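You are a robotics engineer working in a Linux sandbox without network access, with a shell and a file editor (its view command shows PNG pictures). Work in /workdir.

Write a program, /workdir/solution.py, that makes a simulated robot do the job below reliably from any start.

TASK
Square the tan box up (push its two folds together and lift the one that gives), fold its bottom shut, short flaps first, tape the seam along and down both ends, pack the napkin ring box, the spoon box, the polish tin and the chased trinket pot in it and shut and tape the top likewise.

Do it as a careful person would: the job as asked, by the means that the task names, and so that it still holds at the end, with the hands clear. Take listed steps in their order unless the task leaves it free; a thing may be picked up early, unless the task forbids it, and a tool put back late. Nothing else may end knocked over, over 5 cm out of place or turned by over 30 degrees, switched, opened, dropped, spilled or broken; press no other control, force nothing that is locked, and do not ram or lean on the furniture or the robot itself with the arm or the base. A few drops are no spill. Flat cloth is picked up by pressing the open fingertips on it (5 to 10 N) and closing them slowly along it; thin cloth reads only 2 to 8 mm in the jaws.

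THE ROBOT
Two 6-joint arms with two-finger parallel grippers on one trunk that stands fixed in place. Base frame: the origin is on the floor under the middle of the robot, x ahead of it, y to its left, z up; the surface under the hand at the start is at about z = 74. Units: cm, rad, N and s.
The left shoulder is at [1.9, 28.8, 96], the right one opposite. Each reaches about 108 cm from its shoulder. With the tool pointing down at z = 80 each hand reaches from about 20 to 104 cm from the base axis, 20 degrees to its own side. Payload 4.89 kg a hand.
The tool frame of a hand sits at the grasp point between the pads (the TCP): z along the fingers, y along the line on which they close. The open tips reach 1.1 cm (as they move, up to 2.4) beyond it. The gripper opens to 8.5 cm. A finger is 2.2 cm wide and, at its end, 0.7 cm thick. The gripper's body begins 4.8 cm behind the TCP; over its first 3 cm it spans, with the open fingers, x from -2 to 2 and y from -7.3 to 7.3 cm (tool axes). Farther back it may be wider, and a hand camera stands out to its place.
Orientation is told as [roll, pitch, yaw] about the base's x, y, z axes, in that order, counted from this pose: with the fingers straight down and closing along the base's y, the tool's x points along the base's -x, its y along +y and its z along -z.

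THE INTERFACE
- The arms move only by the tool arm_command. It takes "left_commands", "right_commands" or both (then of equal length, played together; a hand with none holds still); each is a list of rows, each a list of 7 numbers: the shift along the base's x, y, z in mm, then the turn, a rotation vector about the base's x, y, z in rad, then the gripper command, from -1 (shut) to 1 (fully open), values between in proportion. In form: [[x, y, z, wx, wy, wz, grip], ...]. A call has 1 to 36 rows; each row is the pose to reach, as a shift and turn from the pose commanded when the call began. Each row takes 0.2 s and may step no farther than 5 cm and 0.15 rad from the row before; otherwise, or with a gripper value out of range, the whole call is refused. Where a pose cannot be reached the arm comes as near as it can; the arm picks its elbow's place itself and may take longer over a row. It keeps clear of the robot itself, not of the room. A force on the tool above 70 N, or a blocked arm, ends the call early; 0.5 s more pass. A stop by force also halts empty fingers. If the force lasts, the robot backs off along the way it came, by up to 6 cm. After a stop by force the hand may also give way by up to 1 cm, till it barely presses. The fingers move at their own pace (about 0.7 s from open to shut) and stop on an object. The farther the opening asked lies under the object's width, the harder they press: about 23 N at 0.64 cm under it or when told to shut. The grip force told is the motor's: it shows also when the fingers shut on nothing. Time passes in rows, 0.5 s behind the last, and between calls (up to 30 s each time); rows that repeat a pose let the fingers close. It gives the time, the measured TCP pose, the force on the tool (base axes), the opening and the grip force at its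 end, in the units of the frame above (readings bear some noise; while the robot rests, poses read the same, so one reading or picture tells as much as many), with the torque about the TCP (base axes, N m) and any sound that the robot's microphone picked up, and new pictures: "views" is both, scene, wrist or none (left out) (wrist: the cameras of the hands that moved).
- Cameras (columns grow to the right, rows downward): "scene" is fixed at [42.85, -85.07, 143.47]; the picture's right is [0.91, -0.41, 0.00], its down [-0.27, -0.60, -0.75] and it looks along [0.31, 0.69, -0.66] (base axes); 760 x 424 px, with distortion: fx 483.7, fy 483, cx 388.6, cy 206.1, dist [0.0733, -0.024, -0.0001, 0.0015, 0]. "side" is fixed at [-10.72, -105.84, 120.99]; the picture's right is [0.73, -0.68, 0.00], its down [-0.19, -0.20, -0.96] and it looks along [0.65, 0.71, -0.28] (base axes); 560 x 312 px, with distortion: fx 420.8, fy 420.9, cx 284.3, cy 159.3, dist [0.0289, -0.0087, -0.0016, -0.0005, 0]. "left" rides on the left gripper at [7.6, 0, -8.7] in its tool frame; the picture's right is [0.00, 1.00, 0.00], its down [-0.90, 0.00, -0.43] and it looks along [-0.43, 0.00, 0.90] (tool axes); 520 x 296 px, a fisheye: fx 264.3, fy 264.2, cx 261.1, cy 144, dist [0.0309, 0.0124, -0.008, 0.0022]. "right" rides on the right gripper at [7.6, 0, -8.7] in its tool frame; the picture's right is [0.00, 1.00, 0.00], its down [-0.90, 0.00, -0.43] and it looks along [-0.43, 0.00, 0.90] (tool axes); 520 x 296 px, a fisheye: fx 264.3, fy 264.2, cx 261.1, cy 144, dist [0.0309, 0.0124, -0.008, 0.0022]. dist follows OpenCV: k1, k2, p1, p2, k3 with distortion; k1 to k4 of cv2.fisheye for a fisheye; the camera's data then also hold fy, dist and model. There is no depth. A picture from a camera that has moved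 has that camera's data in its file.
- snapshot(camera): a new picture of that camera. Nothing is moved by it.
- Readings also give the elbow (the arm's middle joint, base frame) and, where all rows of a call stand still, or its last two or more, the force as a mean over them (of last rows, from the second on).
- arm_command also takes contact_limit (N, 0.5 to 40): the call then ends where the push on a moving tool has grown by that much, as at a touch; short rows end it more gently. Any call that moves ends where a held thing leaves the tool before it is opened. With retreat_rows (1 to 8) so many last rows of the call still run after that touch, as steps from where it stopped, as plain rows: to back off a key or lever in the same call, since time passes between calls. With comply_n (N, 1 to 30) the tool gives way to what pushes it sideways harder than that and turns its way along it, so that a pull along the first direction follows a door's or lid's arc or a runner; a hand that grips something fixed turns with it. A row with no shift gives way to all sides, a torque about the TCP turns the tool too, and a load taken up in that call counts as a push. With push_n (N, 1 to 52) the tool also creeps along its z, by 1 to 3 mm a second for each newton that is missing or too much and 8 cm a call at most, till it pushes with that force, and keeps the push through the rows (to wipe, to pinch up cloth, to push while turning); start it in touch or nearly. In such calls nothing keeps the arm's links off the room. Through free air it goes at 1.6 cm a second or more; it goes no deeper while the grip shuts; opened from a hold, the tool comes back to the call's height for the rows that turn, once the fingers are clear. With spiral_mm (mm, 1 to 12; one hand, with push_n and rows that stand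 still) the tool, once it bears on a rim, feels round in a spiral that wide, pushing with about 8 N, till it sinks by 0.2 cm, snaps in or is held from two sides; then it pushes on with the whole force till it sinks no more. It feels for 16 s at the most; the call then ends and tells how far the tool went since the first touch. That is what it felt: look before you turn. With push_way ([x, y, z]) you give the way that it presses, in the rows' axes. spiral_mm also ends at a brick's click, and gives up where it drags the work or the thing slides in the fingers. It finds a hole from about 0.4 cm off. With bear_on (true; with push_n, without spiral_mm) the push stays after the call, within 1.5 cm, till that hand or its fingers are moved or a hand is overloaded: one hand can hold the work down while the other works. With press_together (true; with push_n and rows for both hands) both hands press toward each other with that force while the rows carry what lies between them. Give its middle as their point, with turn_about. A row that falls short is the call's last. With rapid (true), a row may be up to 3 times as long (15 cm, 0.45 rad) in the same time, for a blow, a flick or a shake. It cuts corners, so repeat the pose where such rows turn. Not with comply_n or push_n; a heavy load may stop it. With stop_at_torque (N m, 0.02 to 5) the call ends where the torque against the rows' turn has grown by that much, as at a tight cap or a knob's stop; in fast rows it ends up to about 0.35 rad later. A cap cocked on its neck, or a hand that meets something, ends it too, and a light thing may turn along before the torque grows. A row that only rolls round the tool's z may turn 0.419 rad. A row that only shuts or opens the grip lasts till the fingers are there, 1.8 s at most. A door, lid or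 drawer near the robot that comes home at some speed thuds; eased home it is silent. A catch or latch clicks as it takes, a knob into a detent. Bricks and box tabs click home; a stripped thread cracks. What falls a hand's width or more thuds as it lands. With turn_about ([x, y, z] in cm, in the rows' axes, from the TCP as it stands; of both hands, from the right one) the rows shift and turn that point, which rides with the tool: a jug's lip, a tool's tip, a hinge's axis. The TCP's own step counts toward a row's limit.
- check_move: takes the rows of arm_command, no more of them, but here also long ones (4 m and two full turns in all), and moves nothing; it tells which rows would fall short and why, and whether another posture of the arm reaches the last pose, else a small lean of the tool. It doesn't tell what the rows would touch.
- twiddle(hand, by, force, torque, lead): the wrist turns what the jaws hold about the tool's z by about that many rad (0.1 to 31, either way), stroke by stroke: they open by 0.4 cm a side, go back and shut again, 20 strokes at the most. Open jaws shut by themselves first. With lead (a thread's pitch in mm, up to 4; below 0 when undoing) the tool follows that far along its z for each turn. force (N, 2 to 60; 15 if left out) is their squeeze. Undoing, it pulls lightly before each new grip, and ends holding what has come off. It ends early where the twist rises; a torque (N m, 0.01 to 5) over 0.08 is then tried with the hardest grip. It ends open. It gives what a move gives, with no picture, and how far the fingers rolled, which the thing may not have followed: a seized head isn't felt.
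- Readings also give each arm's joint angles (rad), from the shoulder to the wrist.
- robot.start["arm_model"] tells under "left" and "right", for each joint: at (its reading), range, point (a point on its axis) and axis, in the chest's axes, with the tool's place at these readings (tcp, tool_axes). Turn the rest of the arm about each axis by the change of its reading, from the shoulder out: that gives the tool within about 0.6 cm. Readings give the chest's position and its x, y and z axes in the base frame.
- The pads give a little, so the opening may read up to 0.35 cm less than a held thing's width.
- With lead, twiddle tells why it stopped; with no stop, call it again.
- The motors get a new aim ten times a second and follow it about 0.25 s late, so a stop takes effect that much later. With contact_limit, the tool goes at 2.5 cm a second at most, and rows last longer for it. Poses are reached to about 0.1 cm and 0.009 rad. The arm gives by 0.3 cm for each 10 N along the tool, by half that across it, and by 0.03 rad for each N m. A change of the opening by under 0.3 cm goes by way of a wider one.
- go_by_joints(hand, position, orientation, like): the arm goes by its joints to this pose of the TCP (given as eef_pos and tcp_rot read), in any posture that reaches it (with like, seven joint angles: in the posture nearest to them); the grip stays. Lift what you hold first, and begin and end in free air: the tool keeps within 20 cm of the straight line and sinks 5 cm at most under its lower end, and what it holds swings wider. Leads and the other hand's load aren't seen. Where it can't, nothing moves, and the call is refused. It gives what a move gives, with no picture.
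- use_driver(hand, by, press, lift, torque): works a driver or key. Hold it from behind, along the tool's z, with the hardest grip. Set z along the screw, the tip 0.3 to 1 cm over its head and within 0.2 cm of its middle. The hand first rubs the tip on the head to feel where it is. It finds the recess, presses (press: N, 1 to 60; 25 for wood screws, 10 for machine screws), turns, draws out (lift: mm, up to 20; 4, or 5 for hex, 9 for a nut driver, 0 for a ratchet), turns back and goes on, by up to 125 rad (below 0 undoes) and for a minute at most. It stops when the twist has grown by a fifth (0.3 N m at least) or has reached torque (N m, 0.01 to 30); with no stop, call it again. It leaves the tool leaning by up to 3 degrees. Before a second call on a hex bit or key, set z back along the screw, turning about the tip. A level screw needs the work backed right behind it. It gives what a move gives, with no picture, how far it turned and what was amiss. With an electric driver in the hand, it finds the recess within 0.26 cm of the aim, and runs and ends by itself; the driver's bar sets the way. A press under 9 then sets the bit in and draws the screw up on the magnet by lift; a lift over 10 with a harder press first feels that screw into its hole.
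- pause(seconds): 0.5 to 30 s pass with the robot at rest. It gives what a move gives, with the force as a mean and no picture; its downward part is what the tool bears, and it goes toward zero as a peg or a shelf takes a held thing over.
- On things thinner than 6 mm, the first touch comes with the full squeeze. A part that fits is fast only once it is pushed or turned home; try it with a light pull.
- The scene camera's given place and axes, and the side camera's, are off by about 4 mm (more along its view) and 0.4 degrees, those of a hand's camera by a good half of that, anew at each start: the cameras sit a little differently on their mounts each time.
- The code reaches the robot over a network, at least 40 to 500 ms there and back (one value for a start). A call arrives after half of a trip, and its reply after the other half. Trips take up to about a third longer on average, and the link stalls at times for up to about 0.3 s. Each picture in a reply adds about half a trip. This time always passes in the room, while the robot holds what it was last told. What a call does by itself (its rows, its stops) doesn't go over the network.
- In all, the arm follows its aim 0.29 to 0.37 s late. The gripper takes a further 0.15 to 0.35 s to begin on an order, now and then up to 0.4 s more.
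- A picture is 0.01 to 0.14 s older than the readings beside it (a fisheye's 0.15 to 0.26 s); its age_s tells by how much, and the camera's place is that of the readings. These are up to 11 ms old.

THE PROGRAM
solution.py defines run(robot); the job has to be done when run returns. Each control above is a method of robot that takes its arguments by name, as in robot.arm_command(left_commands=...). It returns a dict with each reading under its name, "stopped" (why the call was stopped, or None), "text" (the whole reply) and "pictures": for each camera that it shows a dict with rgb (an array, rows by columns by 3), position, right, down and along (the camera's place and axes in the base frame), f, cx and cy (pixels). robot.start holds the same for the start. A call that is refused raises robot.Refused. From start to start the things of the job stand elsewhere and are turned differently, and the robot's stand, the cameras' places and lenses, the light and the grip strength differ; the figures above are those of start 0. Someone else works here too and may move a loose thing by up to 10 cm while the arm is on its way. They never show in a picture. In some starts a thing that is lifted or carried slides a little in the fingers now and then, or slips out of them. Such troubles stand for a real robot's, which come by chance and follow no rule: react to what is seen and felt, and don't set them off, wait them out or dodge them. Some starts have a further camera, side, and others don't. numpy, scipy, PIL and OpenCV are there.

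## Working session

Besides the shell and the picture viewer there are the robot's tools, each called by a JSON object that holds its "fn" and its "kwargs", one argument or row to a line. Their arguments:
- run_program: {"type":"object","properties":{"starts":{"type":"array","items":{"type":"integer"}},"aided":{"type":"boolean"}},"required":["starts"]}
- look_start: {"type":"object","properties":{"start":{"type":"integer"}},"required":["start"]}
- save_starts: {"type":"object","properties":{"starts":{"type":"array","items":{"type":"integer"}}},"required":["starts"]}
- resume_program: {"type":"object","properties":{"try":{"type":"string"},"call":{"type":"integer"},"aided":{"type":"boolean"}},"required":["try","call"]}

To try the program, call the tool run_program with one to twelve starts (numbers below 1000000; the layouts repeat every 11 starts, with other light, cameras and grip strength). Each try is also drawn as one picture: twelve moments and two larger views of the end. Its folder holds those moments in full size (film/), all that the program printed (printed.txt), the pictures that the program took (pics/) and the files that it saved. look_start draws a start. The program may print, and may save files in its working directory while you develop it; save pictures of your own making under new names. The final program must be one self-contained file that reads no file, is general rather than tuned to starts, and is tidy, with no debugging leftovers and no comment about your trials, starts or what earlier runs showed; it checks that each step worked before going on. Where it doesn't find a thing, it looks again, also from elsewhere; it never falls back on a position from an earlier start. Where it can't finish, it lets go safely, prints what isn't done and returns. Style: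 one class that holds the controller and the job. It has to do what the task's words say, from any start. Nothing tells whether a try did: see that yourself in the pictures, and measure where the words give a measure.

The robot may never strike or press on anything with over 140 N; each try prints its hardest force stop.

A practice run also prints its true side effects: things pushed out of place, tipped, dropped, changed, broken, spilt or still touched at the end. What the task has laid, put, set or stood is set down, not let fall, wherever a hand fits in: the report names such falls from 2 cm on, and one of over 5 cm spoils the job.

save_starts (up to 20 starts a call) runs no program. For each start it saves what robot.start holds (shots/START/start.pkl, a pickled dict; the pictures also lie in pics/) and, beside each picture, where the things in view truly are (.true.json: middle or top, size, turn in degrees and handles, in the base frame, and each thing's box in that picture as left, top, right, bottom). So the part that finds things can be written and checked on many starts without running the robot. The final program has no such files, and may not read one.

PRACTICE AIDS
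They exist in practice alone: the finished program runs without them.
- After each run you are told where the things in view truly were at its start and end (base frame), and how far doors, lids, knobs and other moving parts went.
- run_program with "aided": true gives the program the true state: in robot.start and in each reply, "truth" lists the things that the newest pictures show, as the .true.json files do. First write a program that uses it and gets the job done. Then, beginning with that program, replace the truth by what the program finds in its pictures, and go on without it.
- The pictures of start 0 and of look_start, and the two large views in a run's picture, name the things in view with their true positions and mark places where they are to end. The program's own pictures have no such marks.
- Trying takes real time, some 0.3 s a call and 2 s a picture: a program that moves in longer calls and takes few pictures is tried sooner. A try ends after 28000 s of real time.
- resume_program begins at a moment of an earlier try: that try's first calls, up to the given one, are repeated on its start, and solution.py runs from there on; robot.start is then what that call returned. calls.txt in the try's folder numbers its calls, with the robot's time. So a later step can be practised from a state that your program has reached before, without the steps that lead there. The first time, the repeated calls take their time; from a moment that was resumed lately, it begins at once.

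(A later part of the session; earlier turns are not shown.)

{"fn": "run_program", "kwargs": {
  "starts": [11,12,13,14,15,16,17,18,19,20,21,23],
  "aided": true
}}

```text
start 11: the program ran to its end; ended at 717 s after 301 calls; force stops 0; side effects: order rings was dropped, not set down; napkin ring box was let fall 23 cm into its place; picture: runs/042_start11/film.png
truly, at the start (base frame, cm): napkin ring box middle [66.2, -5.4, 76.2], turned 68.0 degrees; tan box inside top [81.6, -26.2, 81.8], turned -118.0 degrees; spoon box middle [86.0, -3.7, 75.3], turned -119.0 degrees; polish tin middle [73.1, 17.5, 75.5], turned 70.0 degrees; chased trinket pot middle [85.9, 13.8, 75.9], turned -24.0 degrees; tan box right bottom flap middle [69.3, -40.6, 74.4], turned to -0.0 degrees (shut 90.0, open 0.0); tan box back bottom flap middle [70.7, -37.3, 75.1], turned to 0.0 degrees (shut 90.0, open 0.0); tan box right wall middle [77.3, -44.9, 74.4], turned to 2.0 degrees (shut 90.0, open 0.0); tan box back wall middle [78.9, -41.8, 75.1], turned to 178.0 degrees (shut 90.0, open 0.0); tan box front bottom flap middle [77.7, -24.1, 74.2], turned to 0.0 degrees (shut 90.0, open 0.0); tan box right top flap middle [85.2, -49.1, 74.4], turned to -0.0 degrees (shut 90.0, open 0.0); tan box back top flap middle [87.2, -46.2, 75.1], turned to 0.0 degrees (shut 90.0, open 0.0); tan box left bottom flap middle [79.7, -21.2, 74.8], turned to 0.0 degrees (shut 90.0, open 0.0); tan box left wall middle [87.6, -25.4, 74.8], turned to 2.0 degrees (shut 90.0, open 0.0); tan box front top flap middle [94.3, -32.9, 74.2], turned to 0.0 degrees (shut 90.0, open 0.0)
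truly, at the end (base frame, cm): tan box middle [80.8, -7.0, 79.7], turned -90.0 degrees; napkin ring box middle [69.9, -5.3, 76.8], turned -98.0 degrees; tan box inside top [73.2, -7.0, 74.8], turned -90.0 degrees; spoon box middle [76.1, -9.9, 76.0], turned -91.0 degrees; polish tin middle [75.6, 0.9, 76.2], turned 176.0 degrees; chased trinket pot middle [70.4, -14.6, 76.6], turned -114.0 degrees; tan box left top flap middle [73.1, 4.2, 88.7], turned to -1.0 degrees (shut 90.0, open 0.0); tan box back top flap middle [65.5, -7.1, 89.1], turned to 1.1 degrees (shut 90.0, open 0.0); tan box right top flap middle [73.2, -18.2, 88.7], turned to 0.0 degrees (shut 90.0, open 0.0)
truly, parts that move: tan box right bottom flap turns from 90 (shut) to 0 (open) degrees: -0 at the start, -0 to 157.9 on the way, 89.9 at the end; tan box back bottom flap turns from 90 (shut) to 0 (open) degrees: 0 at the start, 0 to 90.4 on the way, 90.1 at the end; tan box right wall turns from 90 (shut) to 0 (open) degrees: 2 at the start, 2 to 135 on the way, 89.5 at the end; tan box back wall turns from 90 (shut) to 0 (open) degrees: 178 at the start, 45 to 178 on the way, 90.5 at the end; tan box front bottom flap turns from 90 (shut) to 0 (open) degrees: 0 at the start, -0.1 to 90.4 on the way, 90.2 at the end; tan box right top flap turns from 90 (shut) to 0 (open) degrees: -0 at the start, -0 to -0 on the way, 0 at the end; tan box back top flap turns from 90 (shut) to 0 (open) degrees: 0 at the start, -1.4 to 1.3 on the way, 1.1 at the end; tan box left bottom flap turns from 90 (shut) to 0 (open) degrees: 0 at the start, 0 to 144.8 on the way, 89.9 at the end
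Trying again, because the spoon box slipped out of the fingers.
Trying again, because the napkin ring box slipped out of the fingers.
Trying again, because there is no way to take the napkin ring box.
Trying again, because there is no way to take the napkin ring box.
Trying again, because there is no way to take the napkin ring box.
Stopped, because there is no way to take the napkin ring box. Not done: pack the napkin ring box, fold the short flaps of the top, turn the box for taping the top, fold the long flaps of the top, tape the top.

start 12: the program ran to its end; ended at 419 s after 188 calls; force stops 0; side effects: none; picture: runs/042_start12/film.png
truly, at the start (base frame, cm): tan box middle [83.5, -14.6, 74.2], turned -118.0 degrees; napkin ring box middle [99.3, 14.8, 76.2], turned -109.0 degrees; tan box inside top [79.1, -12.3, 81.8], turned -118.0 degrees; spoon box middle [87.9, 10.0, 75.3], turned 91.0 degrees; polish tin middle [73.2, 10.1, 75.5], turned -179.0 degrees; chased trinket pot middle [69.4, 23.0, 75.9], turned -63.0 degrees; tan box right bottom flap middle [66.8, -26.7, 74.4], turned to -0.0 degrees (shut 90.0, open 0.0); tan box back bottom flap middle [68.2, -23.4, 75.1], turned to 0.0 degrees (shut 90.0, open 0.0); tan box right wall middle [74.8, -31.0, 74.4], turned to 2.0 degrees (shut 90.0, open 0.0); tan box back wall middle [76.4, -27.8, 75.1], turned to 178.0 degrees (shut 90.0, open 0.0); tan box right top flap middle [82.7, -35.2, 74.4], turned to -0.0 degrees (shut 90.0, open 0.0); tan box back top flap middle [84.7, -32.3, 75.1], turned to 0.0 degrees (shut 90.0, open 0.0); tan box front bottom flap middle [75.2, -10.2, 74.2], turned to 0.0 degrees (shut 90.0, open 0.0); tan box left bottom flap middle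 [77.2, -7.3, 74.8], turned to 0.0 degrees (shut 90.0, open 0.0); tan box left wall middle [85.2, -11.5, 74.8], turned to 2.0 degrees (shut 90.0, open 0.0); tan box front top flap middle [91.8, -19.0, 74.2], turned to 0.0 degrees (shut 90.0, open 0.0)
truly, at the end (base frame, cm): tan box middle [69.9, -16.3, 87.1], turned -39.0 degrees; napkin ring box middle [92.1, 26.1, 76.2], turned -109.0 degrees; tan box inside top [74.8, -10.3, 92.1], turned -39.0 degrees; spoon box middle [80.0, 21.9, 75.3], turned 91.0 degrees; polish tin middle [72.1, 33.9, 75.5], turned -179.0 degrees; chased trinket pot middle [69.4, 23.0, 75.9], turned -63.0 degrees; tan box right bottom flap middle [80.4, -15.0, 92.3], turned to 91.0 degrees (shut 90.0, open 0.0); tan box right wall middle [83.4, -17.3, 87.1], turned to 90.5 degrees (shut 90.0, open 0.0); blue tape gun middle [76.4, -31.1, 76.9], turned 160.0 degrees; tan box front bottom flap middle [72.3, -13.3, 92.7], turned to 90.3 degrees (shut 90.0, open 0.0); tan box right top flap middle [83.4, -17.3, 78.2], turned to -0.0 degrees (shut 90.0, open 0.0); tan box front top flap middle [69.9, -16.3, 77.8], turned to -0.2 degrees (shut 90.0, open 0.0); tan box back bottom flap middle [77.1, -7.2, 92.7], turned to 90.4 degrees (shut 90.0, open 0.0); tan box left bottom flap middle [69.0, -5.6, 92.2], turned to 91.2 degrees (shut 90.0, open 0.0); tan box back wall middle [79.5, -4.3, 87.1], turned to 89.5 degrees (shut 90.0, open 0.0); tan box left wall middle [66.0, -3.2, 87.1], turned to 90.5 degrees (shut 90.0, open 0.0)
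truly, parts that move: tan box right bottom flap turns from 90 (shut) to 0 (open) degrees: -0 at the start, -0 to 151.5 on the way, 91 at the end; tan box back bottom flap turns from 90 (shut) to 0 (open) degrees: 0 at the start, 0 to 90.4 on the way, 90.4 at the end; tan box right wall turns from 90 (shut) to 0 (open) degrees: 2 at the start, 2 to 135 on the way, 90.5 at the end; tan box back wall turns from 90 (shut) to 0 (open) degrees: 178 at the start, 45 to 178 on the way, 89.5 at the end; tan box right top flap turns from 90 (shut) to 0 (open) degrees: -0 at the start, -0 to -0 on the way, -0 at the end; tan box back top flap turns from 90 (shut) to 0 (open) degrees: 0 at the start, -0.7 to 1.5 on the way, 1.5 at the end; tan box front bottom flap turns from 90 (shut) to 0 (open) degrees: 0 at the start, -0.1 to 90.4 on the way, 90.3 at the end; tan box left bottom flap turns from 90 (shut) to 0 (open) degrees: 0 at the start, 0 to 149.7 on the way, 91.2 at the end
Trying again, because the spoon box slipped out of the fingers.
Trying again, because the tape gun slipped out of the fingers.
Trying again, because a pose is out of reach.
Trying again, because a pose is out of reach.
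Trying again, because a pose is out of reach.
Trying again, because a pose is out of reach.
Trying again, because a pose is out of reach.
Trying again, because a pose is out of reach.
Trying again, because a pose is out of reach.
While letting go: a pose is out of reach.
While letting go: a pose is out of reach.
While letting go: a pose is out of reach.
Stopped, because a pose is out of reach. Not done: tape the bottom, turn the box back, lay the box on its side, stand it top up, pack the polish tin, pack the chased trinket pot, pack the spoon box, pack the napkin ring box, fold the short flaps of the top, turn the box for taping the top, fold the long flaps of the top, tape the top.

start 13: the program ran to its end; ended at 621 s after 244 calls; force stops 0; side effects: order polish was dropped, not set down; polish tin was let fall 23 cm into its place; picture: runs/042_start13/film.png
truly, at the start (base frame, cm): tan box middle [76.2, -15.9, 74.2], turned -63.0 degrees; napkin ring box middle [97.4, 17.2, 76.2], turned -14.0 degrees; tan box inside top [71.8, -18.2, 81.8], turned -63.0 degrees; spoon box middle [77.5, 10.2, 75.3], turned 76.0 degrees; polish tin middle [80.0, 22.8, 75.5], turned -150.0 degrees; chased trinket pot middle [64.7, 12.9, 75.9], turned 100.0 degrees; tan box left bottom flap middle [66.6, -16.9, 74.8], turned to 0.0 degrees (shut 90.0, open 0.0); tan box front bottom flap middle [67.9, -20.2, 74.2], turned to 0.0 degrees (shut 90.0, open 0.0); tan box back bottom flap middle [74.8, -33.5, 75.1], turned to 0.0 degrees (shut 90.0, open 0.0); tan box left wall middle [74.6, -12.8, 74.8], turned to 2.0 degrees (shut 90.0, open 0.0); tan box right bottom flap middle [76.8, -36.5, 74.4], turned to -0.0 degrees (shut 90.0, open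 0.0); tan box back wall middle [83.1, -29.2, 75.1], turned to 178.0 degrees (shut 90.0, open 0.0); tan box left top flap middle [82.6, -8.7, 74.8], turned to 0.0 degrees (shut 90.0, open 0.0); tan box front top flap middle [84.6, -11.6, 74.2], turned to 0.0 degrees (shut 90.0, open 0.0); blue tape gun middle [83.6, -48.0, 76.9], turned 3.0 degrees; tan box back top flap middle [91.5, -24.9, 75.1], turned to 0.0 degrees (shut 90.0, open 0.0)
truly, at the end (base frame, cm): tan box middle [81.0, -7.0, 79.7], turned -91.0 degrees; napkin ring box middle [92.1, 17.9, 76.2], turned -44.0 degrees; tan box inside top [73.3, -6.9, 74.8], turned -91.0 degrees; spoon box middle [70.0, 30.0, 75.3], turned 77.0 degrees; polish tin middle [75.4, -14.8, 77.3], turned 66.0 degrees; chased trinket pot middle [64.0, 17.9, 75.9], turned 100.0 degrees; tan box left top flap middle [73.4, 4.4, 88.7], turned to -1.5 degrees (shut 90.0, open 0.0); tan box back top flap middle [65.7, -6.8, 89.1], turned to 1.0 degrees (shut 90.0, open 0.0); tan box right top flap middle [73.1, -18.1, 88.7], turned to -0.0 degrees (shut 90.0, open 0.0)
truly, parts that move: tan box left bottom flap turns from 90 (shut) to 0 (open) degrees: 0 at the start, 0 to 149.3 on the way, 89.9 at the end; tan box front bottom flap turns from 90 (shut) to 0 (open) degrees: 0 at the start, -0.1 to 90.4 on the way, 90.2 at the end; tan box back bottom flap turns from 90 (shut) to 0 (open) degrees: 0 at the start, 0 to 90.4 on the way, 90.1 at the end; tan box left wall turns from 90 (shut) to 0 (open) degrees: 2 at the start, 2 to 135 on the way, 89.8 at the end; tan box right bottom flap turns from 90 (shut) to 0 (open) degrees: -0 at the start, -0 to 149.1 on the way, 89.9 at the end; tan box back wall turns from 90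 (shut) to 0 (open) degrees: 178 at the start, 45 to 178 on the way, 90.2 at the end; tan box left top flap turns from 90 (shut) to 0 (open) degrees: 0 at the start, -1.5 to 0 on the way, -1.5 at the end; tan box front top flap turns from 90 (shut) to 0 (open) degrees: 0 at the start, 0 to 1.1 on the way, 0.6 at the end
Trying again, because the polish tin slipped out of the fingers.
Trying again, because there is no way to take the polish tin.
Trying again, because there is no way to take the polish tin.
Trying again, because there is no way to take the polish tin.
Stopped, because there is no way to take the polish tin. Not done: pack the polish tin, pack the chased trinket pot, pack the spoon box, pack the napkin ring box, fold the short flaps of the top, turn the box for taping the top, fold the long flaps of the top, tape the top.

start 14: the program ran to its end; ended at 1229 s after 571 calls; force stops 0; side effects: order pot was dropped, not set down; chased trinket pot was let fall 16 cm into its place; picture: runs/042_start14/film.png
truly, at the start (base frame, cm): napkin ring box middle [81.2, 19.5, 76.2], turned 54.0 degrees; tan box inside top [83.3, -6.5, 81.8], turned -122.0 degrees; spoon box middle [91.8, 17.1, 75.3], turned -88.0 degrees; polish tin middle [68.7, 10.0, 75.5], turned -118.0 degrees; chased trinket pot middle [68.4, 20.8, 75.9], turned -155.0 degrees; tan box right bottom flap middle [70.0, -20.0, 74.4], turned to -0.0 degrees (shut 90.0, open 0.0); tan box back bottom flap middle [71.6, -16.9, 75.1], turned to 0.0 degrees (shut 90.0, open 0.0); tan box right wall middle [77.6, -24.8, 74.4], turned to 2.0 degrees (shut 90.0, open 0.0); tan box back wall middle [79.5, -21.9, 75.1], turned to 178.0 degrees (shut 90.0, open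 0.0); tan box right top flap middle [85.2, -29.6, 74.4], turned to -0.0 degrees (shut 90.0, open 0.0); tan box back top flap middle [87.4, -26.9, 75.1], turned to 0.0 degrees (shut 90.0, open 0.0); tan box front bottom flap middle [79.5, -4.2, 74.2], turned to 0.0 degrees (shut 90.0, open 0.0); blue tape gun middle [88.6, -49.4, 76.9], turned 36.0 degrees; tan box left bottom flap middle [81.7, -1.4, 74.8], turned to 0.0 degrees (shut 90.0, open 0.0)
truly, at the end (base frame, cm): tan box middle [81.9, -6.9, 79.7], turned -90.0 degrees; napkin ring box middle [82.0, 18.9, 76.2], turned 52.0 degrees; tan box inside top [74.2, -6.9, 74.8], turned -90.0 degrees; spoon box middle [92.1, 30.1, 75.3], turned -88.0 degrees; polish tin middle [75.6, -1.8, 77.4], turned -5.0 degrees; chased trinket pot middle [77.8, 22.7, 75.9], turned -57.0 degrees; tan box left top flap middle [74.2, 4.3, 88.7], turned to 0.0 degrees (shut 90.0, open 0.0); tan box back top flap middle [66.6, -6.9, 89.1], turned to 1.0 degrees (shut 90.0, open 0.0); tan box right top flap middle [74.3, -18.0, 88.7], turned to -0.0 degrees (shut 90.0, open 0.0)
truly, parts that move: tan box right bottom flap turns from 90 (shut) to 0 (open) degrees: -0 at the start, -0 to 143.5 on the way, 90 at the end; tan box back bottom flap turns from 90 (shut) to 0 (open) degrees: 0 at the start, 0 to 90.5 on the way, 90.2 at the end; tan box right wall turns from 90 (shut) to 0 (open) degrees: 2 at the start, 2 to 135 on the way, 90 at the end; tan box back wall turns from 90 (shut) to 0 (open) degrees: 178 at the start, 45 to 178 on the way, 90 at the end; tan box right top flap turns from 90 (shut) to 0 (open) degrees: -0 at the start, -0 to -0 on the way, -0 at the end; tan box back top flap turns from 90 (shut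) to 0 (open) degrees: 0 at the start, 0 to 2.2 on the way, 1 at the end; tan box front bottom flap turns from 90 (shut) to 0 (open) degrees: 0 at the start, -0.1 to 90.5 on the way, 90.3 at the end; tan box left bottom flap turns from 90 (shut) to 0 (open) degrees: 0 at the start, 0 to 158.2 on the way, 90 at the end
Trying again, because the polish tin slipped out of the fingers.
Trying again, because the chased trinket pot slipped out of the fingers.
Trying again, because the fingers miss the chased trinket pot.
Trying again, because the fingers miss the chased trinket pot.
Trying again, because the fingers miss the chased trinket pot.
Stopped, because the fingers miss the chased trinket pot. Not done: pack the chased trinket pot, pack the spoon box, pack the napkin ring box, fold the short flaps of the top, turn the box for taping the top, fold the long flaps of the top, tape the top.

start 15: the program ran to its end; ended at 343 s after 154 calls; force stops 0; side effects: none; picture: runs/042_start15/film.png
truly, at the start (base frame, cm): napkin ring box middle [77.7, 18.2, 76.2], turned -89.0 degrees; tan box inside top [77.9, -2.5, 81.8], turned -107.0 degrees; spoon box middle [65.4, 17.3, 75.3], turned 19.0 degrees; polish tin middle [65.0, 3.7, 75.5], turned -10.0 degrees; chased trinket pot middle [71.6, 30.6, 75.9], turned 97.0 degrees; tan box right bottom flap middle [68.6, -19.0, 74.4], turned to -0.0 degrees (shut 90.0, open 0.0); tan box back bottom flap middle [69.3, -15.5, 75.1], turned to 0.0 degrees (shut 90.0, open 0.0); tan box right wall middle [77.2, -21.7, 74.4], turned to 2.0 degrees (shut 90.0, open 0.0); tan box back wall middle [78.3, -18.3, 75.1], turned to 178.0 degrees (shut 90.0, open 0.0); tan box front bottom flap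 middle [73.7, -1.2, 74.2], turned to 0.0 degrees (shut 90.0, open 0.0); tan box right top flap middle [85.8, -24.3, 74.4], turned to -0.0 degrees (shut 90.0, open 0.0); tan box back top flap middle [87.2, -21.0, 75.1], turned to 0.0 degrees (shut 90.0, open 0.0); tan box left bottom flap middle [75.1, 2.0, 74.8], turned to 0.0 degrees (shut 90.0, open 0.0); tan box left wall middle [83.7, -0.6, 74.8], turned to 2.0 degrees (shut 90.0, open 0.0); tan box front top flap middle [91.6, -6.7, 74.2], turned to 0.0 degrees (shut 90.0, open 0.0); blue tape gun middle [81.8, -51.8, 76.9], turned 16.0 degrees
truly, at the end (base frame, cm): tan box middle [65.7, -15.6, 87.1], turned -40.0 degrees; napkin ring box middle [79.8, 20.0, 76.2], turned -89.0 degrees; tan box inside top [70.7, -9.8, 92.1], turned -40.0 degrees; spoon box middle [65.4, 17.3, 75.3], turned 19.0 degrees; polish tin middle [90.1, 16.1, 75.5], turned -10.0 degrees; chased trinket pot middle [71.6, 30.6, 75.9], turned 97.0 degrees; tan box left bottom flap middle [65.3, -5.3, 92.0], turned to 94.2 degrees (shut 90.0, open 0.0); tan box left wall middle [62.5, -2.7, 87.1], turned to 87.4 degrees (shut 90.0, open 0.0); tan box back bottom flap middle [74.2, -6.7, 95.0], turned to 53.3 degrees (shut 90.0, open 0.0); tan box front bottom flap middle [67.7, -13.3, 95.0], turned to 53.4 degrees (shut 90.0, open 0.0); tan box back wall middle [76.2, -4.3, 87.1], turned to 92.6 degrees (shut 90.0, open 0.0)
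truly, parts that move: tan box right bottom flap turns from 90 (shut) to 0 (open) degrees: -0 at the start, -0 to 147 on the way, 88.8 at the end; tan box back bottom flap turns from 90 (shut) to 0 (open) degrees: 0 at the start, -0.1 to 90.4 on the way, 53.3 at the end; tan box right wall turns from 90 (shut) to 0 (open) degrees: 2 at the start, 2 to 135 on the way, 87.4 at the end; tan box back wall turns from 90 (shut) to 0 (open) degrees: 178 at the start, 45 to 178 on the way, 92.6 at the end; tan box front bottom flap turns from 90 (shut) to 0 (open) degrees: 0 at the start, -0.1 to 90.5 on the way, 53.4 at the end; tan box right top flap turns from 90 (shut) to 0 (open) degrees: -0 at the start, -0 to -0 on the way, -0 at the end; tan box back top flap turns from 90 (shut) to 0 (open) degrees: 0 at the start, 0 to 1.2 on the way, 1.2 at the end; tan box left bottom flap turns from 90 (shut) to 0 (open) degrees: 0 at the start, 0 to 156.7 on the way, 94.2 at the end
Trying again, because the tape gun slipped out of the fingers.
Trying again, because the tape gun is not to be seen.
Trying again, because the tape gun is not to be seen.
Trying again, because the tape gun is not to be seen.
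Stopped, because the tape gun is not to be seen. Not done: tape the bottom, turn the box back, lay the box on its side, stand it top up, pack the polish tin, pack the chased trinket pot, pack the spoon box, pack the napkin ring box, fold the short flaps of the top, turn the box for taping the top, fold the long flaps of the top, tape the top.

start 16: the program ran to its end; ended at 708 s after 278 calls; force stops 0; side effects: order pot was dropped, not set down; chased trinket pot was let fall 23 cm into its place; picture: runs/042_start16/film.png
truly, at the start (base frame, cm): tan box middle [73.5, -18.4, 74.2], turned -36.0 degrees; napkin ring box middle [94.5, 5.4, 76.2], turned 108.0 degrees; tan box inside top [70.6, -22.4, 81.8], turned -36.0 degrees; spoon box middle [79.8, 11.0, 75.3], turned -86.0 degrees; polish tin middle [61.4, -1.9, 75.5], turned 3.0 degrees; chased trinket pot middle [71.0, 13.1, 75.9], turned 80.0 degrees; tan box left bottom flap middle [65.4, -23.6, 74.8], turned to 0.0 degrees (shut 90.0, open 0.0); tan box front bottom flap middle [68.0, -26.0, 74.2], turned to 0.0 degrees (shut 90.0, open 0.0); tan box left wall middle [70.7, -16.3, 74.8], turned to 2.0 degrees (shut 90.0, open 0.0); tan box back bottom flap middle [80.1, -34.8, 75.1], turned to 0.0 degrees (shut 90.0, open 0.0); tan box right bottom flap middle [83.2, -36.5, 74.4], turned to -0.0 degrees (shut 90.0, open 0.0); tan box back wall middle [85.7, -27.2, 75.1], turned to 178.0 degrees (shut 90.0, open 0.0); tan box left top flap middle [76.0, -9.0, 74.8], turned to 0.0 degrees (shut 90.0, open 0.0); tan box front top flap middle [79.1, -10.8, 74.2], turned to 0.0 degrees (shut 90.0, open 0.0)
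truly, at the end (base frame, cm): tan box middle [80.5, -7.0, 79.7], turned -89.0 degrees; napkin ring box middle [92.0, 11.7, 76.2], turned 108.0 degrees; tan box inside top [72.8, -7.2, 74.8], turned -89.0 degrees; spoon box middle [80.0, 19.8, 75.3], turned -86.0 degrees; polish tin middle [76.9, 1.2, 76.3], turned 79.0 degrees; chased trinket pot middle [67.5, -14.1, 77.5], turned 80.0 degrees; tan box left top flap middle [72.5, 4.1, 88.7], turned to -1.3 degrees (shut 90.0, open 0.0); tan box back top flap middle [65.2, -7.3, 89.1], turned to 1.2 degrees (shut 90.0, open 0.0); tan box right top flap middle [73.0, -18.4, 88.7], turned to 0.0 degrees (shut 90.0, open 0.0)
truly, parts that move: tan box left bottom flap turns from 90 (shut) to 0 (open) degrees: 0 at the start, 0 to 165.3 on the way, 91.5 at the end; tan box front bottom flap turns from 90 (shut) to 0 (open) degrees: 0 at the start, -0.1 to 90.7 on the way, 90.4 at the end; tan box left wall turns from 90 (shut) to 0 (open) degrees: 2 at the start, 2 to 135 on the way, 90.2 at the end; tan box back bottom flap turns from 90 (shut) to 0 (open) degrees: 0 at the start, 0 to 90.8 on the way, 90.4 at the end; tan box right bottom flap turns from 90 (shut) to 0 (open) degrees: -0 at the start, -0 to 153.8 on the way, 93.1 at the end; tan box back wall turns from 90 (shut) to 0 (open) degrees: 178 at the start, 45 to 178 on the way, 89.8 at the end; tan box left top flap turns from 90 (shut) to 0 (open) degrees: 0 at the start, -1.3 to 0 on the way, -1.3 at the end; tan box front top flap turns from 90 (shut) to 0 (open) degrees: 0 at the start, 0 to 1.1 on the way, 0 at the end
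Trying again, because the chased trinket pot slipped out of the fingers.
Trying again, because there is no way to take the chased trinket pot.
Trying again, because there is no way to take the chased trinket pot.
Trying again, because there is no way to take the chased trinket pot.
Stopped, because there is no way to take the chased trinket pot. Not done: pack the chased trinket pot, pack the spoon box, pack the napkin ring box, fold the short flaps of the top, turn the box for taping the top, fold the long flaps of the top, tape the top.

start 17: the program ran to its end; ended at 861 s after 419 calls; force stops 0; side effects: order pot was dropped, not set down; chased trinket pot was let fall 25 cm into its place; picture: runs/042_start17/film.png
truly, at the start (base frame, cm): tan box middle [79.0, -7.2, 74.2], turned -78.0 degrees; napkin ring box middle [100.4, 13.7, 76.2], turned 139.0 degrees; tan box inside top [74.2, -8.2, 81.8], turned -78.0 degrees; spoon box middle [81.7, 13.2, 75.3], turned -80.0 degrees; polish tin middle [71.9, 16.9, 75.5], turned 34.0 degrees; chased trinket pot middle [63.8, 26.3, 75.9], turned 91.0 degrees; tan box back bottom flap middle [72.9, -23.8, 75.1], turned to 0.0 degrees (shut 90.0, open 0.0); tan box front bottom flap middle [69.8, -9.1, 74.2], turned to 0.0 degrees (shut 90.0, open 0.0); tan box left bottom flap middle [69.5, -5.6, 74.8], turned to 0.0 degrees (shut 90.0, open 0.0); tan box right bottom flap middle [74.0, -27.2, 74.4], turned to -0.0 degrees (shut 90.0, open 0.0); tan box back wall middle [82.1, -21.9, 75.1], turned to 178.0 degrees (shut 90.0, open 0.0); tan box left wall middle [78.3, -3.8, 74.8], turned to 2.0 degrees (shut 90.0, open 0.0); tan box left top flap middle [87.1, -1.9, 74.8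], turned to 0.0 degrees (shut 90.0, open 0.0); blue tape gun middle [81.8, -40.9, 76.9], turned 17.0 degrees; tan box back top flap middle [91.3, -19.9, 75.1], turned to 0.0 degrees (shut 90.0, open 0.0); tan box front top flap middle [88.2, -5.3, 74.2], turned to 0.0 degrees (shut 90.0, open 0.0)
truly, at the end (base frame, cm): tan box middle [80.8, -2.7, 79.7], turned -90.0 degrees; napkin ring box middle [92.0, 17.8, 76.2], turned 138.0 degrees; tan box inside top [73.1, -2.7, 74.8], turned -90.0 degrees; spoon box middle [84.2, 31.9, 75.3], turned -82.0 degrees; polish tin middle [75.0, 4.7, 76.2], turned 123.0 degrees; chased trinket pot middle [68.0, 13.3, 75.9], turned -47.0 degrees; tan box left top flap middle [73.1, 8.4, 88.7], turned to 0.6 degrees (shut 90.0, open 0.0); tan box back top flap middle [65.5, -2.8, 89.1], turned to 1.2 degrees (shut 90.0, open 0.0)
truly, parts that move: tan box back bottom flap turns from 90 (shut) to 0 (open) degrees: 0 at the start, 0 to 90.4 on the way, 90.1 at the end; tan box front bottom flap turns from 90 (shut) to 0 (open) degrees: 0 at the start, -0.1 to 90.4 on the way, 90.2 at the end; tan box left bottom flap turns from 90 (shut) to 0 (open) degrees: 0 at the start, 0 to 151 on the way, 89.9 at the end; tan box right bottom flap turns from 90 (shut) to 0 (open) degrees: -0 at the start, -0 to 148.2 on the way, 89.9 at the end; tan box back wall turns from 90 (shut) to 0 (open) degrees: 178 at the start, 45 to 178 on the way, 90.5 at the end; tan box left wall turns from 90 (shut) to 0 (open) degrees: 2 at the start, 2 to 135 on the way, 89.5 at the end; tan box left top flap turns from 90 (shut) to 0 (open) degrees: 0 at the start, 0 to 0.6 on the way, 0.6 at the end; tan box back top flap turns from 90 (shut)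 to 0 (open) degrees: 0 at the start, 0 to 1.8 on the way, 1.2 at the end
Trying again, because the chased trinket pot slipped out of the fingers.
Trying again, because the fingers miss the chased trinket pot.
Trying again, because the fingers miss the chased trinket pot.
Trying again, because the fingers miss the chased trinket pot.
Stopped, because the fingers miss the chased trinket pot. Not done: pack the chased trinket pot, pack the spoon box, pack the napkin ring box, fold the short flaps of the top, turn the box for taping the top, fold the long flaps of the top, tape the top.

start 18: the program ran to its end; ended at 604 s after 221 calls; force stops 0; side effects: order pot was dropped, not set down; chased trinket pot was let fall 25 cm into its place; picture: runs/042_start18/film.png
truly, at the start (base frame, cm): tan box middle [76.5, -2.5, 74.2], turned -90.0 degrees; napkin ring box middle [79.1, 32.4, 76.2], turned 133.0 degrees; tan box inside top [71.5, -2.5, 81.8], turned -90.0 degrees; spoon box middle [65.6, 31.2, 75.3], turned 130.0 degrees; polish tin middle [75.6, 16.8, 75.5], turned 123.0 degrees; chased trinket pot middle [95.1, 10.9, 75.9], turned -151.0 degrees; tan box back bottom flap middle [67.1, -17.5, 75.1], turned to 0.0 degrees (shut 90.0, open 0.0); tan box right bottom flap middle [67.5, -21.0, 74.4], turned to -0.0 degrees (shut 90.0, open 0.0); tan box front bottom flap middle [67.1, -2.5, 74.2], turned to 0.0 degrees (shut 90.0, open 0.0); tan box back wall middle [76.5, -17.5, 75.1], turned to 178.0 degrees (shut 90.0, open 0.0); tan box right wall middle [76.5, -21.0, 74.4], turned to 2.0 degrees (shut 90.0, open 0.0); tan box left bottom flap middle [67.5, 1.0, 74.8], turned to 0.0 degrees (shut 90.0, open 0.0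); tan box left wall middle [76.5, 1.0, 74.8], turned to 2.0 degrees (shut 90.0, open 0.0); tan box right top flap middle [85.5, -21.0, 74.4], turned to -0.0 degrees (shut 90.0, open 0.0); tan box back top flap middle [85.9, -17.5, 75.1], turned to 0.0 degrees (shut 90.0, open 0.0); blue tape gun middle [78.9, -43.6, 76.9], turned 10.0 degrees
truly, at the end (base frame, cm): tan box middle [80.6, -5.8, 79.7], turned -90.0 degrees; napkin ring box middle [79.1, 32.4, 76.2], turned 133.0 degrees; tan box inside top [73.0, -5.8, 74.8], turned -90.0 degrees; spoon box middle [65.6, 31.2, 75.3], turned 130.0 degrees; polish tin middle [75.1, 1.8, 76.2], turned -133.0 degrees; chased trinket pot middle [84.6, -1.2, 75.9], turned 178.0 degrees; tan box left top flap middle [72.9, 5.4, 88.7], turned to 0.0 degrees (shut 90.0, open 0.0); tan box back top flap middle [65.3, -5.8, 89.1], turned to 0.2 degrees (shut 90.0, open 0.0); tan box right top flap middle [73.0, -17.0, 88.7], turned to -0.0 degrees (shut 90.0, open 0.0)
truly, parts that move: tan box back bottom flap turns from 90 (shut) to 0 (open) degrees: 0 at the start, -0.9 to 90.5 on the way, 90.2 at the end; tan box right bottom flap turns from 90 (shut) to 0 (open) degrees: -0 at the start, -0 to 142.7 on the way, 90 at the end; tan box front bottom flap turns from 90 (shut) to 0 (open) degrees: 0 at the start, -0.9 to 90.5 on the way, 90.3 at the end; tan box back wall turns from 90 (shut) to 0 (open) degrees: 178 at the start, 45 to 178 on the way, 90.2 at the end; tan box right wall turns from 90 (shut) to 0 (open) degrees: 2 at the start, 2 to 135 on the way, 89.8 at the end; tan box left bottom flap turns from 90 (shut) to 0 (open) degrees: 0 at the start, 0 to 156.3 on the way, 90 at the end; tan box left wall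 turns from 90 (shut) to 0 (open) degrees: 2 at the start, 2 to 135 on the way, 89.8 at the end; tan box right top flap turns from 90 (shut) to 0 (open) degrees: -0 at the start, -0 to -0 on the way, -0 at the end
Trying again, because the chased trinket pot slipped out of the fingers.
Trying again, because there is no way to take the chased trinket pot.
Trying again, because there is no way to take the chased trinket pot.
Trying again, because there is no way to take the chased trinket pot.
Stopped, because there is no way to take the chased trinket pot. Not done: pack the chased trinket pot, pack the spoon box, pack the napkin ring box, fold the short flaps of the top, turn the box for taping the top, fold the long flaps of the top, tape the top.

start 19: the program ran to its end; ended at 1037 s after 423 calls; force stops 0; side effects: none; picture: runs/042_start19/film.png
truly, at the start (base frame, cm): tan box middle [75.8, -21.1, 74.2], turned -94.0 degrees; napkin ring box middle [102.1, -3.0, 76.2], turned -158.0 degrees; tan box inside top [70.9, -20.7, 81.8], turned -94.0 degrees; spoon box middle [88.2, 7.2, 75.3], turned 161.0 degrees; polish tin middle [71.3, 4.8, 75.5], turned -92.0 degrees; chased trinket pot middle [85.9, -3.5, 75.9], turned 14.0 degrees; tan box back bottom flap middle [65.3, -35.3, 75.1], turned to 0.0 degrees (shut 90.0, open 0.0); tan box back wall middle [74.7, -36.0, 75.1], turned to 178.0 degrees (shut 90.0, open 0.0); tan box right bottom flap middle [65.5, -38.8, 74.4], turned to -0.0 degrees (shut 90.0, open 0.0); tan box back top flap middle [84.0, -36.7, 75.1], turned to 0.0 degrees (shut 90.0, open 0.0); tan box front bottom flap middle [66.4, -20.4, 74.2], turned to 0.0 degrees (shut 90.0, open 0.0); tan box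 left bottom flap middle [67.1, -16.9, 74.8], turned to 0.0 degrees (shut 90.0, open 0.0); tan box left wall middle [76.1, -17.6, 74.8], turned to 2.0 degrees (shut 90.0, open 0.0); tan box front top flap middle [85.2, -21.8, 74.2], turned to 0.0 degrees (shut 90.0, open 0.0); tan box left top flap middle [85.0, -18.2, 74.8], turned to 0.0 degrees (shut 90.0, open 0.0); leaflet middle [107.4, -34.2, 87.3], turned -88.0 degrees
truly, at the end (base frame, cm): tan box middle [78.8, -5.0, 79.7], turned -38.0 degrees; napkin ring box middle [70.7, -13.5, 76.9], turned 142.0 degrees; tan box inside top [74.1, -11.0, 74.8], turned -38.0 degrees; spoon box middle [78.1, -9.9, 76.0], turned 141.0 degrees; polish tin middle [69.4, -4.3, 76.2], turned -152.0 degrees; chased trinket pot middle [78.6, -18.1, 76.6], turned 15.0 degrees; tan box left top flap middle [68.3, -6.5, 84.9], turned to 90.0 degrees (shut 90.0, open 0.0); tan box right top flap middle [80.0, -15.5, 84.9], turned to 90.0 degrees (shut 90.0, open 0.0); tan box left wall middle [65.3, -4.2, 79.7], turned to 90.0 degrees (shut 90.0, open 0.0); tan box front top flap middle [76.5, -8.0, 85.3], turned to 90.3 degrees (shut 90.0, open 0.0); tan box back top flap middle [71.7, -14.1, 85.3], turned to 90.1 degrees (shut 90.0, open 0.0); tan box right wall middle [83.0, -17.9, 79.7], turned to 90.0 degrees (shut 90.0, open 0.0); tan box back wall middle [69.4, -17.1, 79.7], turned to 90.0 degrees (shut 90.0, open 0.0); tan box left bottom flap middle [68.3, -6.5, 74.5], turned to 89.7 degrees (shut 90.0, open 0.0); leaflet middle [107.4, -34.2, 87.3], turned -88.0 degrees; tan box right bottom flap middle [80.0, -15.5, 74.5], turned to 89.7 degrees (shut 90.0, open 0.0)
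truly, parts that move: tan box back bottom flap turns from 90 (shut) to 0 (open) degrees: 0 at the start, 0 to 90.4 on the way, 90 at the end; tan box back wall turns from 90 (shut) to 0 (open) degrees: 178 at the start, 45 to 178 on the way, 90 at the end; tan box right bottom flap turns from 90 (shut) to 0 (open) degrees: -0 at the start, -0 to 153.1 on the way, 89.7 at the end; tan box back top flap turns from 90 (shut) to 0 (open) degrees: 0 at the start, -1.2 to 90.3 on the way, 90.1 at the end; tan box front bottom flap turns from 90 (shut) to 0 (open) degrees: 0 at the start, -0.1 to 90.4 on the way, 90 at the end; tan box left bottom flap turns from 90 (shut) to 0 (open) degrees: 0 at the start, 0 to 148.2 on the way, 89.7 at the end; tan box left wall turns from 90 (shut) to 0 (open) degrees: 2 at the start, 2 to 135 on the way, 90 at the end; tan box front top flap turns from 90 (shut) to 0 (open) degrees: 0 at the start, -1.5 to 90.3 on the way, 90.3 at the end
Trying again, because the polish tin slipped out of the fingers.
Trying again, because the chased trinket pot slipped out of the fingers.
The box is packed, and taped at the bottom and the top.

start 20: the program ran to its end; ended at 735 s after 292 calls; force stops 0; side effects: order spoons was dropped, not set down; spoon box was let fall 21 cm into its place; picture: runs/042_start20/film.png
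truly, at the start (base frame, cm): tan box middle [81.5, -12.5, 74.2], turned -90.0 degrees; napkin ring box middle [92.8, 5.6, 76.2], turned -109.0 degrees; tan box inside top [76.5, -12.5, 81.8], turned -90.0 degrees; spoon box middle [73.9, 26.4, 75.3], turned 142.0 degrees; polish tin middle [85.1, 23.8, 75.5], turned 87.0 degrees; chased trinket pot middle [72.3, 2.1, 75.9], turned 171.0 degrees; tan box back bottom flap middle [72.1, -27.5, 75.1], turned to 0.0 degrees (shut 90.0, open 0.0); tan box right bottom flap middle [72.5, -31.0, 74.4], turned to -0.0 degrees (shut 90.0, open 0.0); tan box front bottom flap middle [72.1, -12.5, 74.2], turned to 0.0 degrees (shut 90.0, open 0.0); tan box left bottom flap middle [72.5, -9.0, 74.8], turned to 0.0 degrees (shut 90.0, open 0.0); tan box back wall middle [81.5, -27.5, 75.1], turned to 178.0 degrees (shut 90.0, open 0.0); tan box right wall middle [81.5, -31.0, 74.4], turned to 2.0 degrees (shut 90.0, open 0.0); tan box left wall middle [81.5, -9.0, 74.8], turned to 2.0 degrees (shut 90.0, open 0.0)
truly, at the end (base frame, cm): tan box middle [81.3, -6.7, 79.7], turned -91.0 degrees; napkin ring box middle [91.9, 14.0, 76.2], turned -49.0 degrees; tan box inside top [73.6, -6.7, 74.8], turned -91.0 degrees; spoon box middle [68.8, -6.3, 78.6], turned -97.0 degrees; polish tin middle [75.6, 1.0, 76.2], turned 176.0 degrees; chased trinket pot middle [70.4, -14.9, 76.6], turned 102.0 degrees; tan box left top flap middle [73.7, 4.6, 88.7], turned to -0.4 degrees (shut 90.0, open 0.0); tan box back top flap middle [66.0, -6.5, 89.1], turned to 1.3 degrees (shut 90.0, open 0.0); tan box right top flap middle [73.5, -17.8, 88.7], turned to -0.0 degrees (shut 90.0, open 0.0)
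truly, parts that move: tan box back bottom flap turns from 90 (shut) to 0 (open) degrees: 0 at the start, 0 to 90.3 on the way, 90.1 at the end; tan box right bottom flap turns from 90 (shut) to 0 (open) degrees: -0 at the start, -0 to 149.6 on the way, 89.9 at the end; tan box front bottom flap turns from 90 (shut) to 0 (open) degrees: 0 at the start, -0.2 to 90.3 on the way, 90.2 at the end; tan box left bottom flap turns from 90 (shut) to 0 (open) degrees: 0 at the start, 0 to 149 on the way, 89.8 at the end; tan box back wall turns from 90 (shut) to 0 (open) degrees: 178 at the start, 45 to 178 on the way, 89.8 at the end; tan box right wall turns from 90 (shut) to 0 (open) degrees: 2 at the start, 2 to 135 on the way, 90.2 at the end; tan box left wall turns from 90 (shut) to 0 (open) degrees: 2 at the start, 2 to 135 on the way, 90.2 at the end; tan box left top flap turns from 90 (shut) to 0 (open) degrees: 0 at the start, -0.4 to 0 on the way, -0.4 at the end
Trying again, because the spoon box slipped out of the fingers.
Trying again, because the spoon box is not to be seen.
Trying again, because the spoon box is not to be seen.
Trying again, because there is no way to take the spoon box.
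Stopped, because there is no way to take the spoon box. Not done: pack the spoon box, pack the napkin ring box, fold the short flaps of the top, turn the box for taping the top, fold the long flaps of the top, tape the top.

start 21: the program ran to its end; ended at 922 s after 352 calls; force stops 0; side effects: none; picture: runs/042_start21/film.png
truly, at the start (base frame, cm): tan box middle [79.2, -6.0, 74.2], turned -75.0 degrees; napkin ring box middle [96.1, 35.7, 76.2], turned 145.0 degrees; tan box inside top [74.4, -7.3, 81.8], turned -75.0 degrees; spoon box middle [78.9, 12.0, 75.3], turned 179.0 degrees; polish tin middle [77.0, 41.2, 75.5], turned -23.0 degrees; chased trinket pot middle [87.7, 20.8, 75.9], turned 177.0 degrees; tan box front bottom flap middle [70.1, -8.4, 74.2], turned to 0.0 degrees (shut 90.0, open 0.0); tan box back bottom flap middle [74.1, -22.9, 75.1], turned to 0.0 degrees (shut 90.0, open 0.0); tan box left bottom flap middle [69.6, -4.9, 74.8], turned to 0.0 degrees (shut 90.0, open 0.0); tan box right bottom flap middle [75.4, -26.2, 74.4], turned to -0.0 degrees (shut 90.0, open 0.0); tan box back wall middle [83.1, -20.4, 75.1], turned to 178.0 degrees (shut 90.0, open 0.0); tan box left wall middle [78.2, -2.6, 74.8], turned to 2.0 degrees (shut 90.0, open 0.0); tan box left top flap middle [86.9, -0.2, 74.8], turned to 0.0 degrees (shut 90.0, open 0.0); tan box right wall middle [84.1, -23.8, 74.4], turned to 2.0 degrees (shut 90.0, open 0.0)
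truly, at the end (base frame, cm): tan box middle [78.0, -5.1, 79.7], turned -38.0 degrees; napkin ring box middle [70.3, -12.8, 76.9], turned 142.0 degrees; tan box inside top [73.2, -11.1, 74.8], turned -38.0 degrees; spoon box middle [77.2, -10.0, 76.0], turned 141.0 degrees; polish tin middle [68.6, -4.7, 76.2], turned 102.0 degrees; chased trinket pot middle [77.4, -18.2, 76.6], turned 132.0 degrees; tan box left top flap middle [67.6, -6.6, 84.9], turned to 90.0 degrees (shut 90.0, open 0.0); tan box right top flap middle [79.0, -15.8, 84.9], turned to 90.0 degrees (shut 90.0, open 0.0); tan box left wall middle [64.6, -4.3, 79.7], turned to 89.0 degrees (shut 90.0, open 0.0); tan box front top flap middle [75.6, -8.1, 85.3], turned to 90.3 degrees (shut 90.0, open 0.0); tan box back top flap middle [71.0, -14.3, 85.3], turned to 90.2 degrees (shut 90.0, open 0.0); tan box right wall middle [82.1, -18.2, 79.7], turned to 89.0 degrees (shut 90.0, open 0.0); tan box back wall middle [68.6, -17.3, 79.7], turned to 91.0 degrees (shut 90.0, open 0.0); blue tape gun middle [82.6, -47.8, 76.9], turned 24.0 degrees; tan box left bottom flap middle [67.6, -6.6, 74.5], turned to 89.7 degrees (shut 90.0, open 0.0); tan box right bottom flap middle [79.0, -15.8, 74.5], turned to 89.7 degrees (shut 90.0, open 0.0)
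truly, parts that move: tan box front bottom flap turns from 90 (shut) to 0 (open) degrees: 0 at the start, -0.3 to 90.4 on the way, 90 at the end; tan box back bottom flap turns from 90 (shut) to 0 (open) degrees: 0 at the start, 0 to 90.3 on the way, 90 at the end; tan box left bottom flap turns from 90 (shut) to 0 (open) degrees: 0 at the start, 0 to 152.3 on the way, 89.7 at the end; tan box right bottom flap turns from 90 (shut) to 0 (open) degrees: -0 at the start, -0 to 148.5 on the way, 89.7 at the end; tan box back wall turns from 90 (shut) to 0 (open) degrees: 178 at the start, 45 to 178 on the way, 91 at the end; tan box left wall turns from 90 (shut) to 0 (open) degrees: 2 at the start, 2 to 135 on the way, 89 at the end; tan box left top flap turns from 90 (shut) to 0 (open) degrees: 0 at the start, 0 to 139.4 on the way, 90 at the end; tan box right wall turns from 90 (shut) to 0 (open) degrees: 2 at the start, 2 to 135 on the way, 89 at the end
Trying again, because the tape gun slipped out of the fingers.
Trying again, because row 1 steps farther than a row can; nothing moved.
The box is packed, and taped at the bottom and the top.

start 23: the program ran to its end; ended at 1106 s after 395 calls; force stops 0; side effects: none; picture: runs/042_start23/film.png
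truly, at the start (base frame, cm): tan box middle [83.5, -14.6, 74.2], turned -118.0 degrees; napkin ring box middle [99.3, 14.8, 76.2], turned -109.0 degrees; tan box inside top [79.1, -12.3, 81.8], turned -118.0 degrees; spoon box middle [87.9, 10.0, 75.3], turned 91.0 degrees; polish tin middle [73.2, 10.1, 75.5], turned -179.0 degrees; chased trinket pot middle [69.4, 23.0, 75.9], turned -63.0 degrees; tan box right wall middle [74.8, -31.0, 74.4], turned to 2.0 degrees (shut 90.0, open 0.0); tan box back wall middle [76.4, -27.8, 75.1], turned to 178.0 degrees (shut 90.0, open 0.0); tan box right bottom flap middle [66.8, -26.7, 74.4], turned to -0.0 degrees (shut 90.0, open 0.0); tan box right top flap middle [82.7, -35.2, 74.4], turned to -0.0 degrees (shut 90.0, open 0.0); tan box back bottom flap middle [68.2, -23.4, 75.1], turned to 0.0 degrees (shut 90.0, open 0.0); tan box back top flap middle [84.7, -32.3, 75.1], turned to 0.0 degrees (shut 90.0, open 0.0); blue tape gun middle [86.0, -58.4, 76.9], turned 4.0 degrees; tan box front bottom flap middle [75.2, -10.2, 74.2], turned to 0.0 degrees (shut 90.0, open 0.0); tan box front top flap middle [91.8, -19.0, 74.2], turned to 0.0 degrees (shut 90.0, open 0.0); tan box left wall middle [85.2, -11.5, 74.8], turned to 2.0 degrees (shut 90.0, open 0.0)
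truly, at the end (base frame, cm): tan box middle [78.9, -4.9, 79.7], turned -38.0 degrees; napkin ring box middle [71.0, -13.4, 76.9], turned -39.0 degrees; tan box inside top [74.1, -10.9, 74.8], turned -38.0 degrees; spoon box middle [78.2, -10.2, 76.0], turned 138.0 degrees; polish tin middle [69.8, -4.8, 76.2], turned -37.0 degrees; chased trinket pot middle [77.6, -17.7, 76.6], turned -173.0 degrees; tan box left top flap middle [68.3, -6.4, 84.9], turned to 90.1 degrees (shut 90.0, open 0.0); tan box right top flap middle [79.9, -15.5, 84.9], turned to 90.0 degrees (shut 90.0, open 0.0); tan box left wall middle [65.3, -4.0, 79.7], turned to 89.8 degrees (shut 90.0, open 0.0); tan box back top flap middle [71.7, -14.0, 85.3], turned to 90.2 degrees (shut 90.0, open 0.0); tan box front top flap middle [76.5, -7.9, 85.3], turned to 90.3 degrees (shut 90.0, open 0.0); tan box right wall middle [82.9, -17.9, 79.7], turned to 89.8 degrees (shut 90.0, open 0.0); tan box back wall middle [69.4, -17.0, 79.7], turned to 90.2 degrees (shut 90.0, open 0.0); tan box left bottom flap middle [68.3, -6.4, 74.5], turned to 89.7 degrees (shut 90.0, open 0.0); tan box right bottom flap middle [79.9, -15.5, 74.5], turned to 89.7 degrees (shut 90.0, open 0.0); tan box front bottom flap middle [76.5, -7.9, 74.2], turned to 90.0 degrees (shut 90.0, open 0.0)
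truly, parts that move: tan box right wall turns from 90 (shut) to 0 (open) degrees: 2 at the start, 2 to 135 on the way, 89.8 at the end; tan box back wall turns from 90 (shut) to 0 (open) degrees: 178 at the start, 45 to 178 on the way, 90.2 at the end; tan box right bottom flap turns from 90 (shut) to 0 (open) degrees: -0 at the start, -0 to 158.1 on the way, 89.7 at the end; tan box right top flap turns from 90 (shut) to 0 (open) degrees: -0 at the start, -0 to 143.5 on the way, 90 at the end; tan box back bottom flap turns from 90 (shut) to 0 (open) degrees: 0 at the start, 0 to 90.4 on the way, 90 at the end; tan box back top flap turns from 90 (shut) to 0 (open) degrees: 0 at the start, -0.6 to 90.3 on the way, 90.2 at the end; tan box front bottom flap turns from 90 (shut) to 0 (open) degrees: 0 at the start, -0.1 to 90.4 on the way, 90 at the end; tan box front top flap turns from 90 (shut) to 0 (open) degrees: 0 at the start, 0 to 90.3 on the way, 90.3 at the end
Trying again, because the chased trinket pot slipped out of the fingers.
Trying again, because a pose is out of reach.
Trying again, because a pose is out of reach.
Trying again, because a pose is out of reach.
Trying again, because a pose is out of reach.
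The box is packed, and taped at the bottom and the top.
```

```bash
cd /workdir; grep -n -B6 -A6 "left the tool" runs/036_start7/log.txt | cut -c1-200; grep -H "PLAN\|left the tool" runs/042*/log.txt runs/039*/log.txt runs/037*/log.txt | cut -c1-170
```

```text
28-222 [572] pack/pick/travel l [66.2 29.8 85.7] F[ 0  0 -1] g6.4
29-   SEE spoon box [ 65.53  31.17 130.04] c=0.94 TRUE [65.6, 31.2, 75.3] 130.0 0
30-224 [574] pack/pick l [65.9 30.6 81.5] F[0 0 0] g6.4
31-225 [577] pack/pick l [65.6 31.1 77. ] F[0 0 0] g6.4
32-226 [579] pack/pick l [65.6 31.  77.1] F[0 0 0] g4.4
33-227 [581] pack/pick l [65.7 31.  79.2] F[ 0  0 -1] g4.3
34:228 [585] pack/travel l [ 71.4  -3.7 102.1] F[0 1 0] g0.0 heard: thud stopped in row 20 (left hand): the held thing left the tool; the commanded pose is now the measured one
35-!!! TROUBLE the spoon box is not in the fingers
runs/042_start11/log.txt:!!! PLAN {'spoon box': (14, 0, 0), 'napkin ring box': (8, 0, 0)}
runs/042_start12/log.txt:!!! PLAN {'backB': 'drop'}
runs/042_start12/log.txt:20 [41] clear_bench/park/put_aside/travel/travel l [80.  22.1 80.8] F[0 1 0] g0.0 stopped in row 12 (left hand): the held thing left the tool; th
runs/042_start13/log.txt:!!! PLAN {'polish tin': (9.5, 0, 0)}
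runs/042_start14/log.txt:!!! PLAN {'polish tin': (99, 0, -60), 'chased trinket pot': (99, 0, -70)}
runs/042_start15/log.txt:!!! PLAN {'outB': 'slide', 'backB': 'slide', 'outT': 'slide'}
runs/042_start16/log.txt:!!! PLAN {'chased trinket pot': (9.5, 0, 0)}
runs/042_start17/log.txt:!!! PLAN {'chased trinket pot': (12, 0, 0), 'napkin ring box': (1, 0, 0)}
runs/042_start18/log.txt:!!! PLAN {'chased trinket pot': (5, 0, 0), 'spoon box': (3, 0, 0)}
runs/042_start19/log.txt:!!! PLAN {'polish tin': (12.5, 0, 0)}
runs/042_start19/log.txt:269 [652] pack/travel/travel l [ 78.1   1.9 102. ] F[0 2 0] g0.0 heard: thud stopped in row 14 (left hand): the held thing left the tool; the com
runs/042_start20/log.txt:!!! PLAN {'spoon box': (9, 0, 0)}
runs/042_start21/log.txt:!!! PLAN {'outB': 'drop'}
runs/042_start21/log.txt:106 [280] back_off/travel/travel l [65.1 -4.  98.5] F[1 0 0] g6.5 r [ 70.3 -54.8 108.8] F[ 0  0 -1] g0.0 stopped in row 3 (left hand): the held t
runs/042_start23/log.txt:!!! PLAN {'chased trinket pot': (-4, 0, 0), 'napkin ring box': (13, 0, 0)}
runs/039_start4/log.txt:188 [521] pack/travel l [89.8 15.9 97.4] F[ 0  0 -1] g0.0 stopped in row 8 (left hand): the held thing left the tool; the commanded pose is now th
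runs/039_start5/log.txt:21 [41] clear_bench/park/put_aside/set_down l [79.9 20.2 79.6] F[ 0  0 -1] g0.0 stopped in row 3 (left hand): the held thing left the tool; the co
runs/039_start6/log.txt:30 [70] clear_bench/park/put_aside/travel l [81.9 20.6 84.2] F[-1  1  0] g0.0 stopped in row 8 (left hand): the held thing left the tool; the comm
runs/037_start7/log.txt:301 [787] tape/carry_gun r [ 75.1 -45.8  91. ] F[-1  0  0] g0.0 hardest press of base, trunk or arm so far: 44 N stopped in row 18 (right hand): t
```

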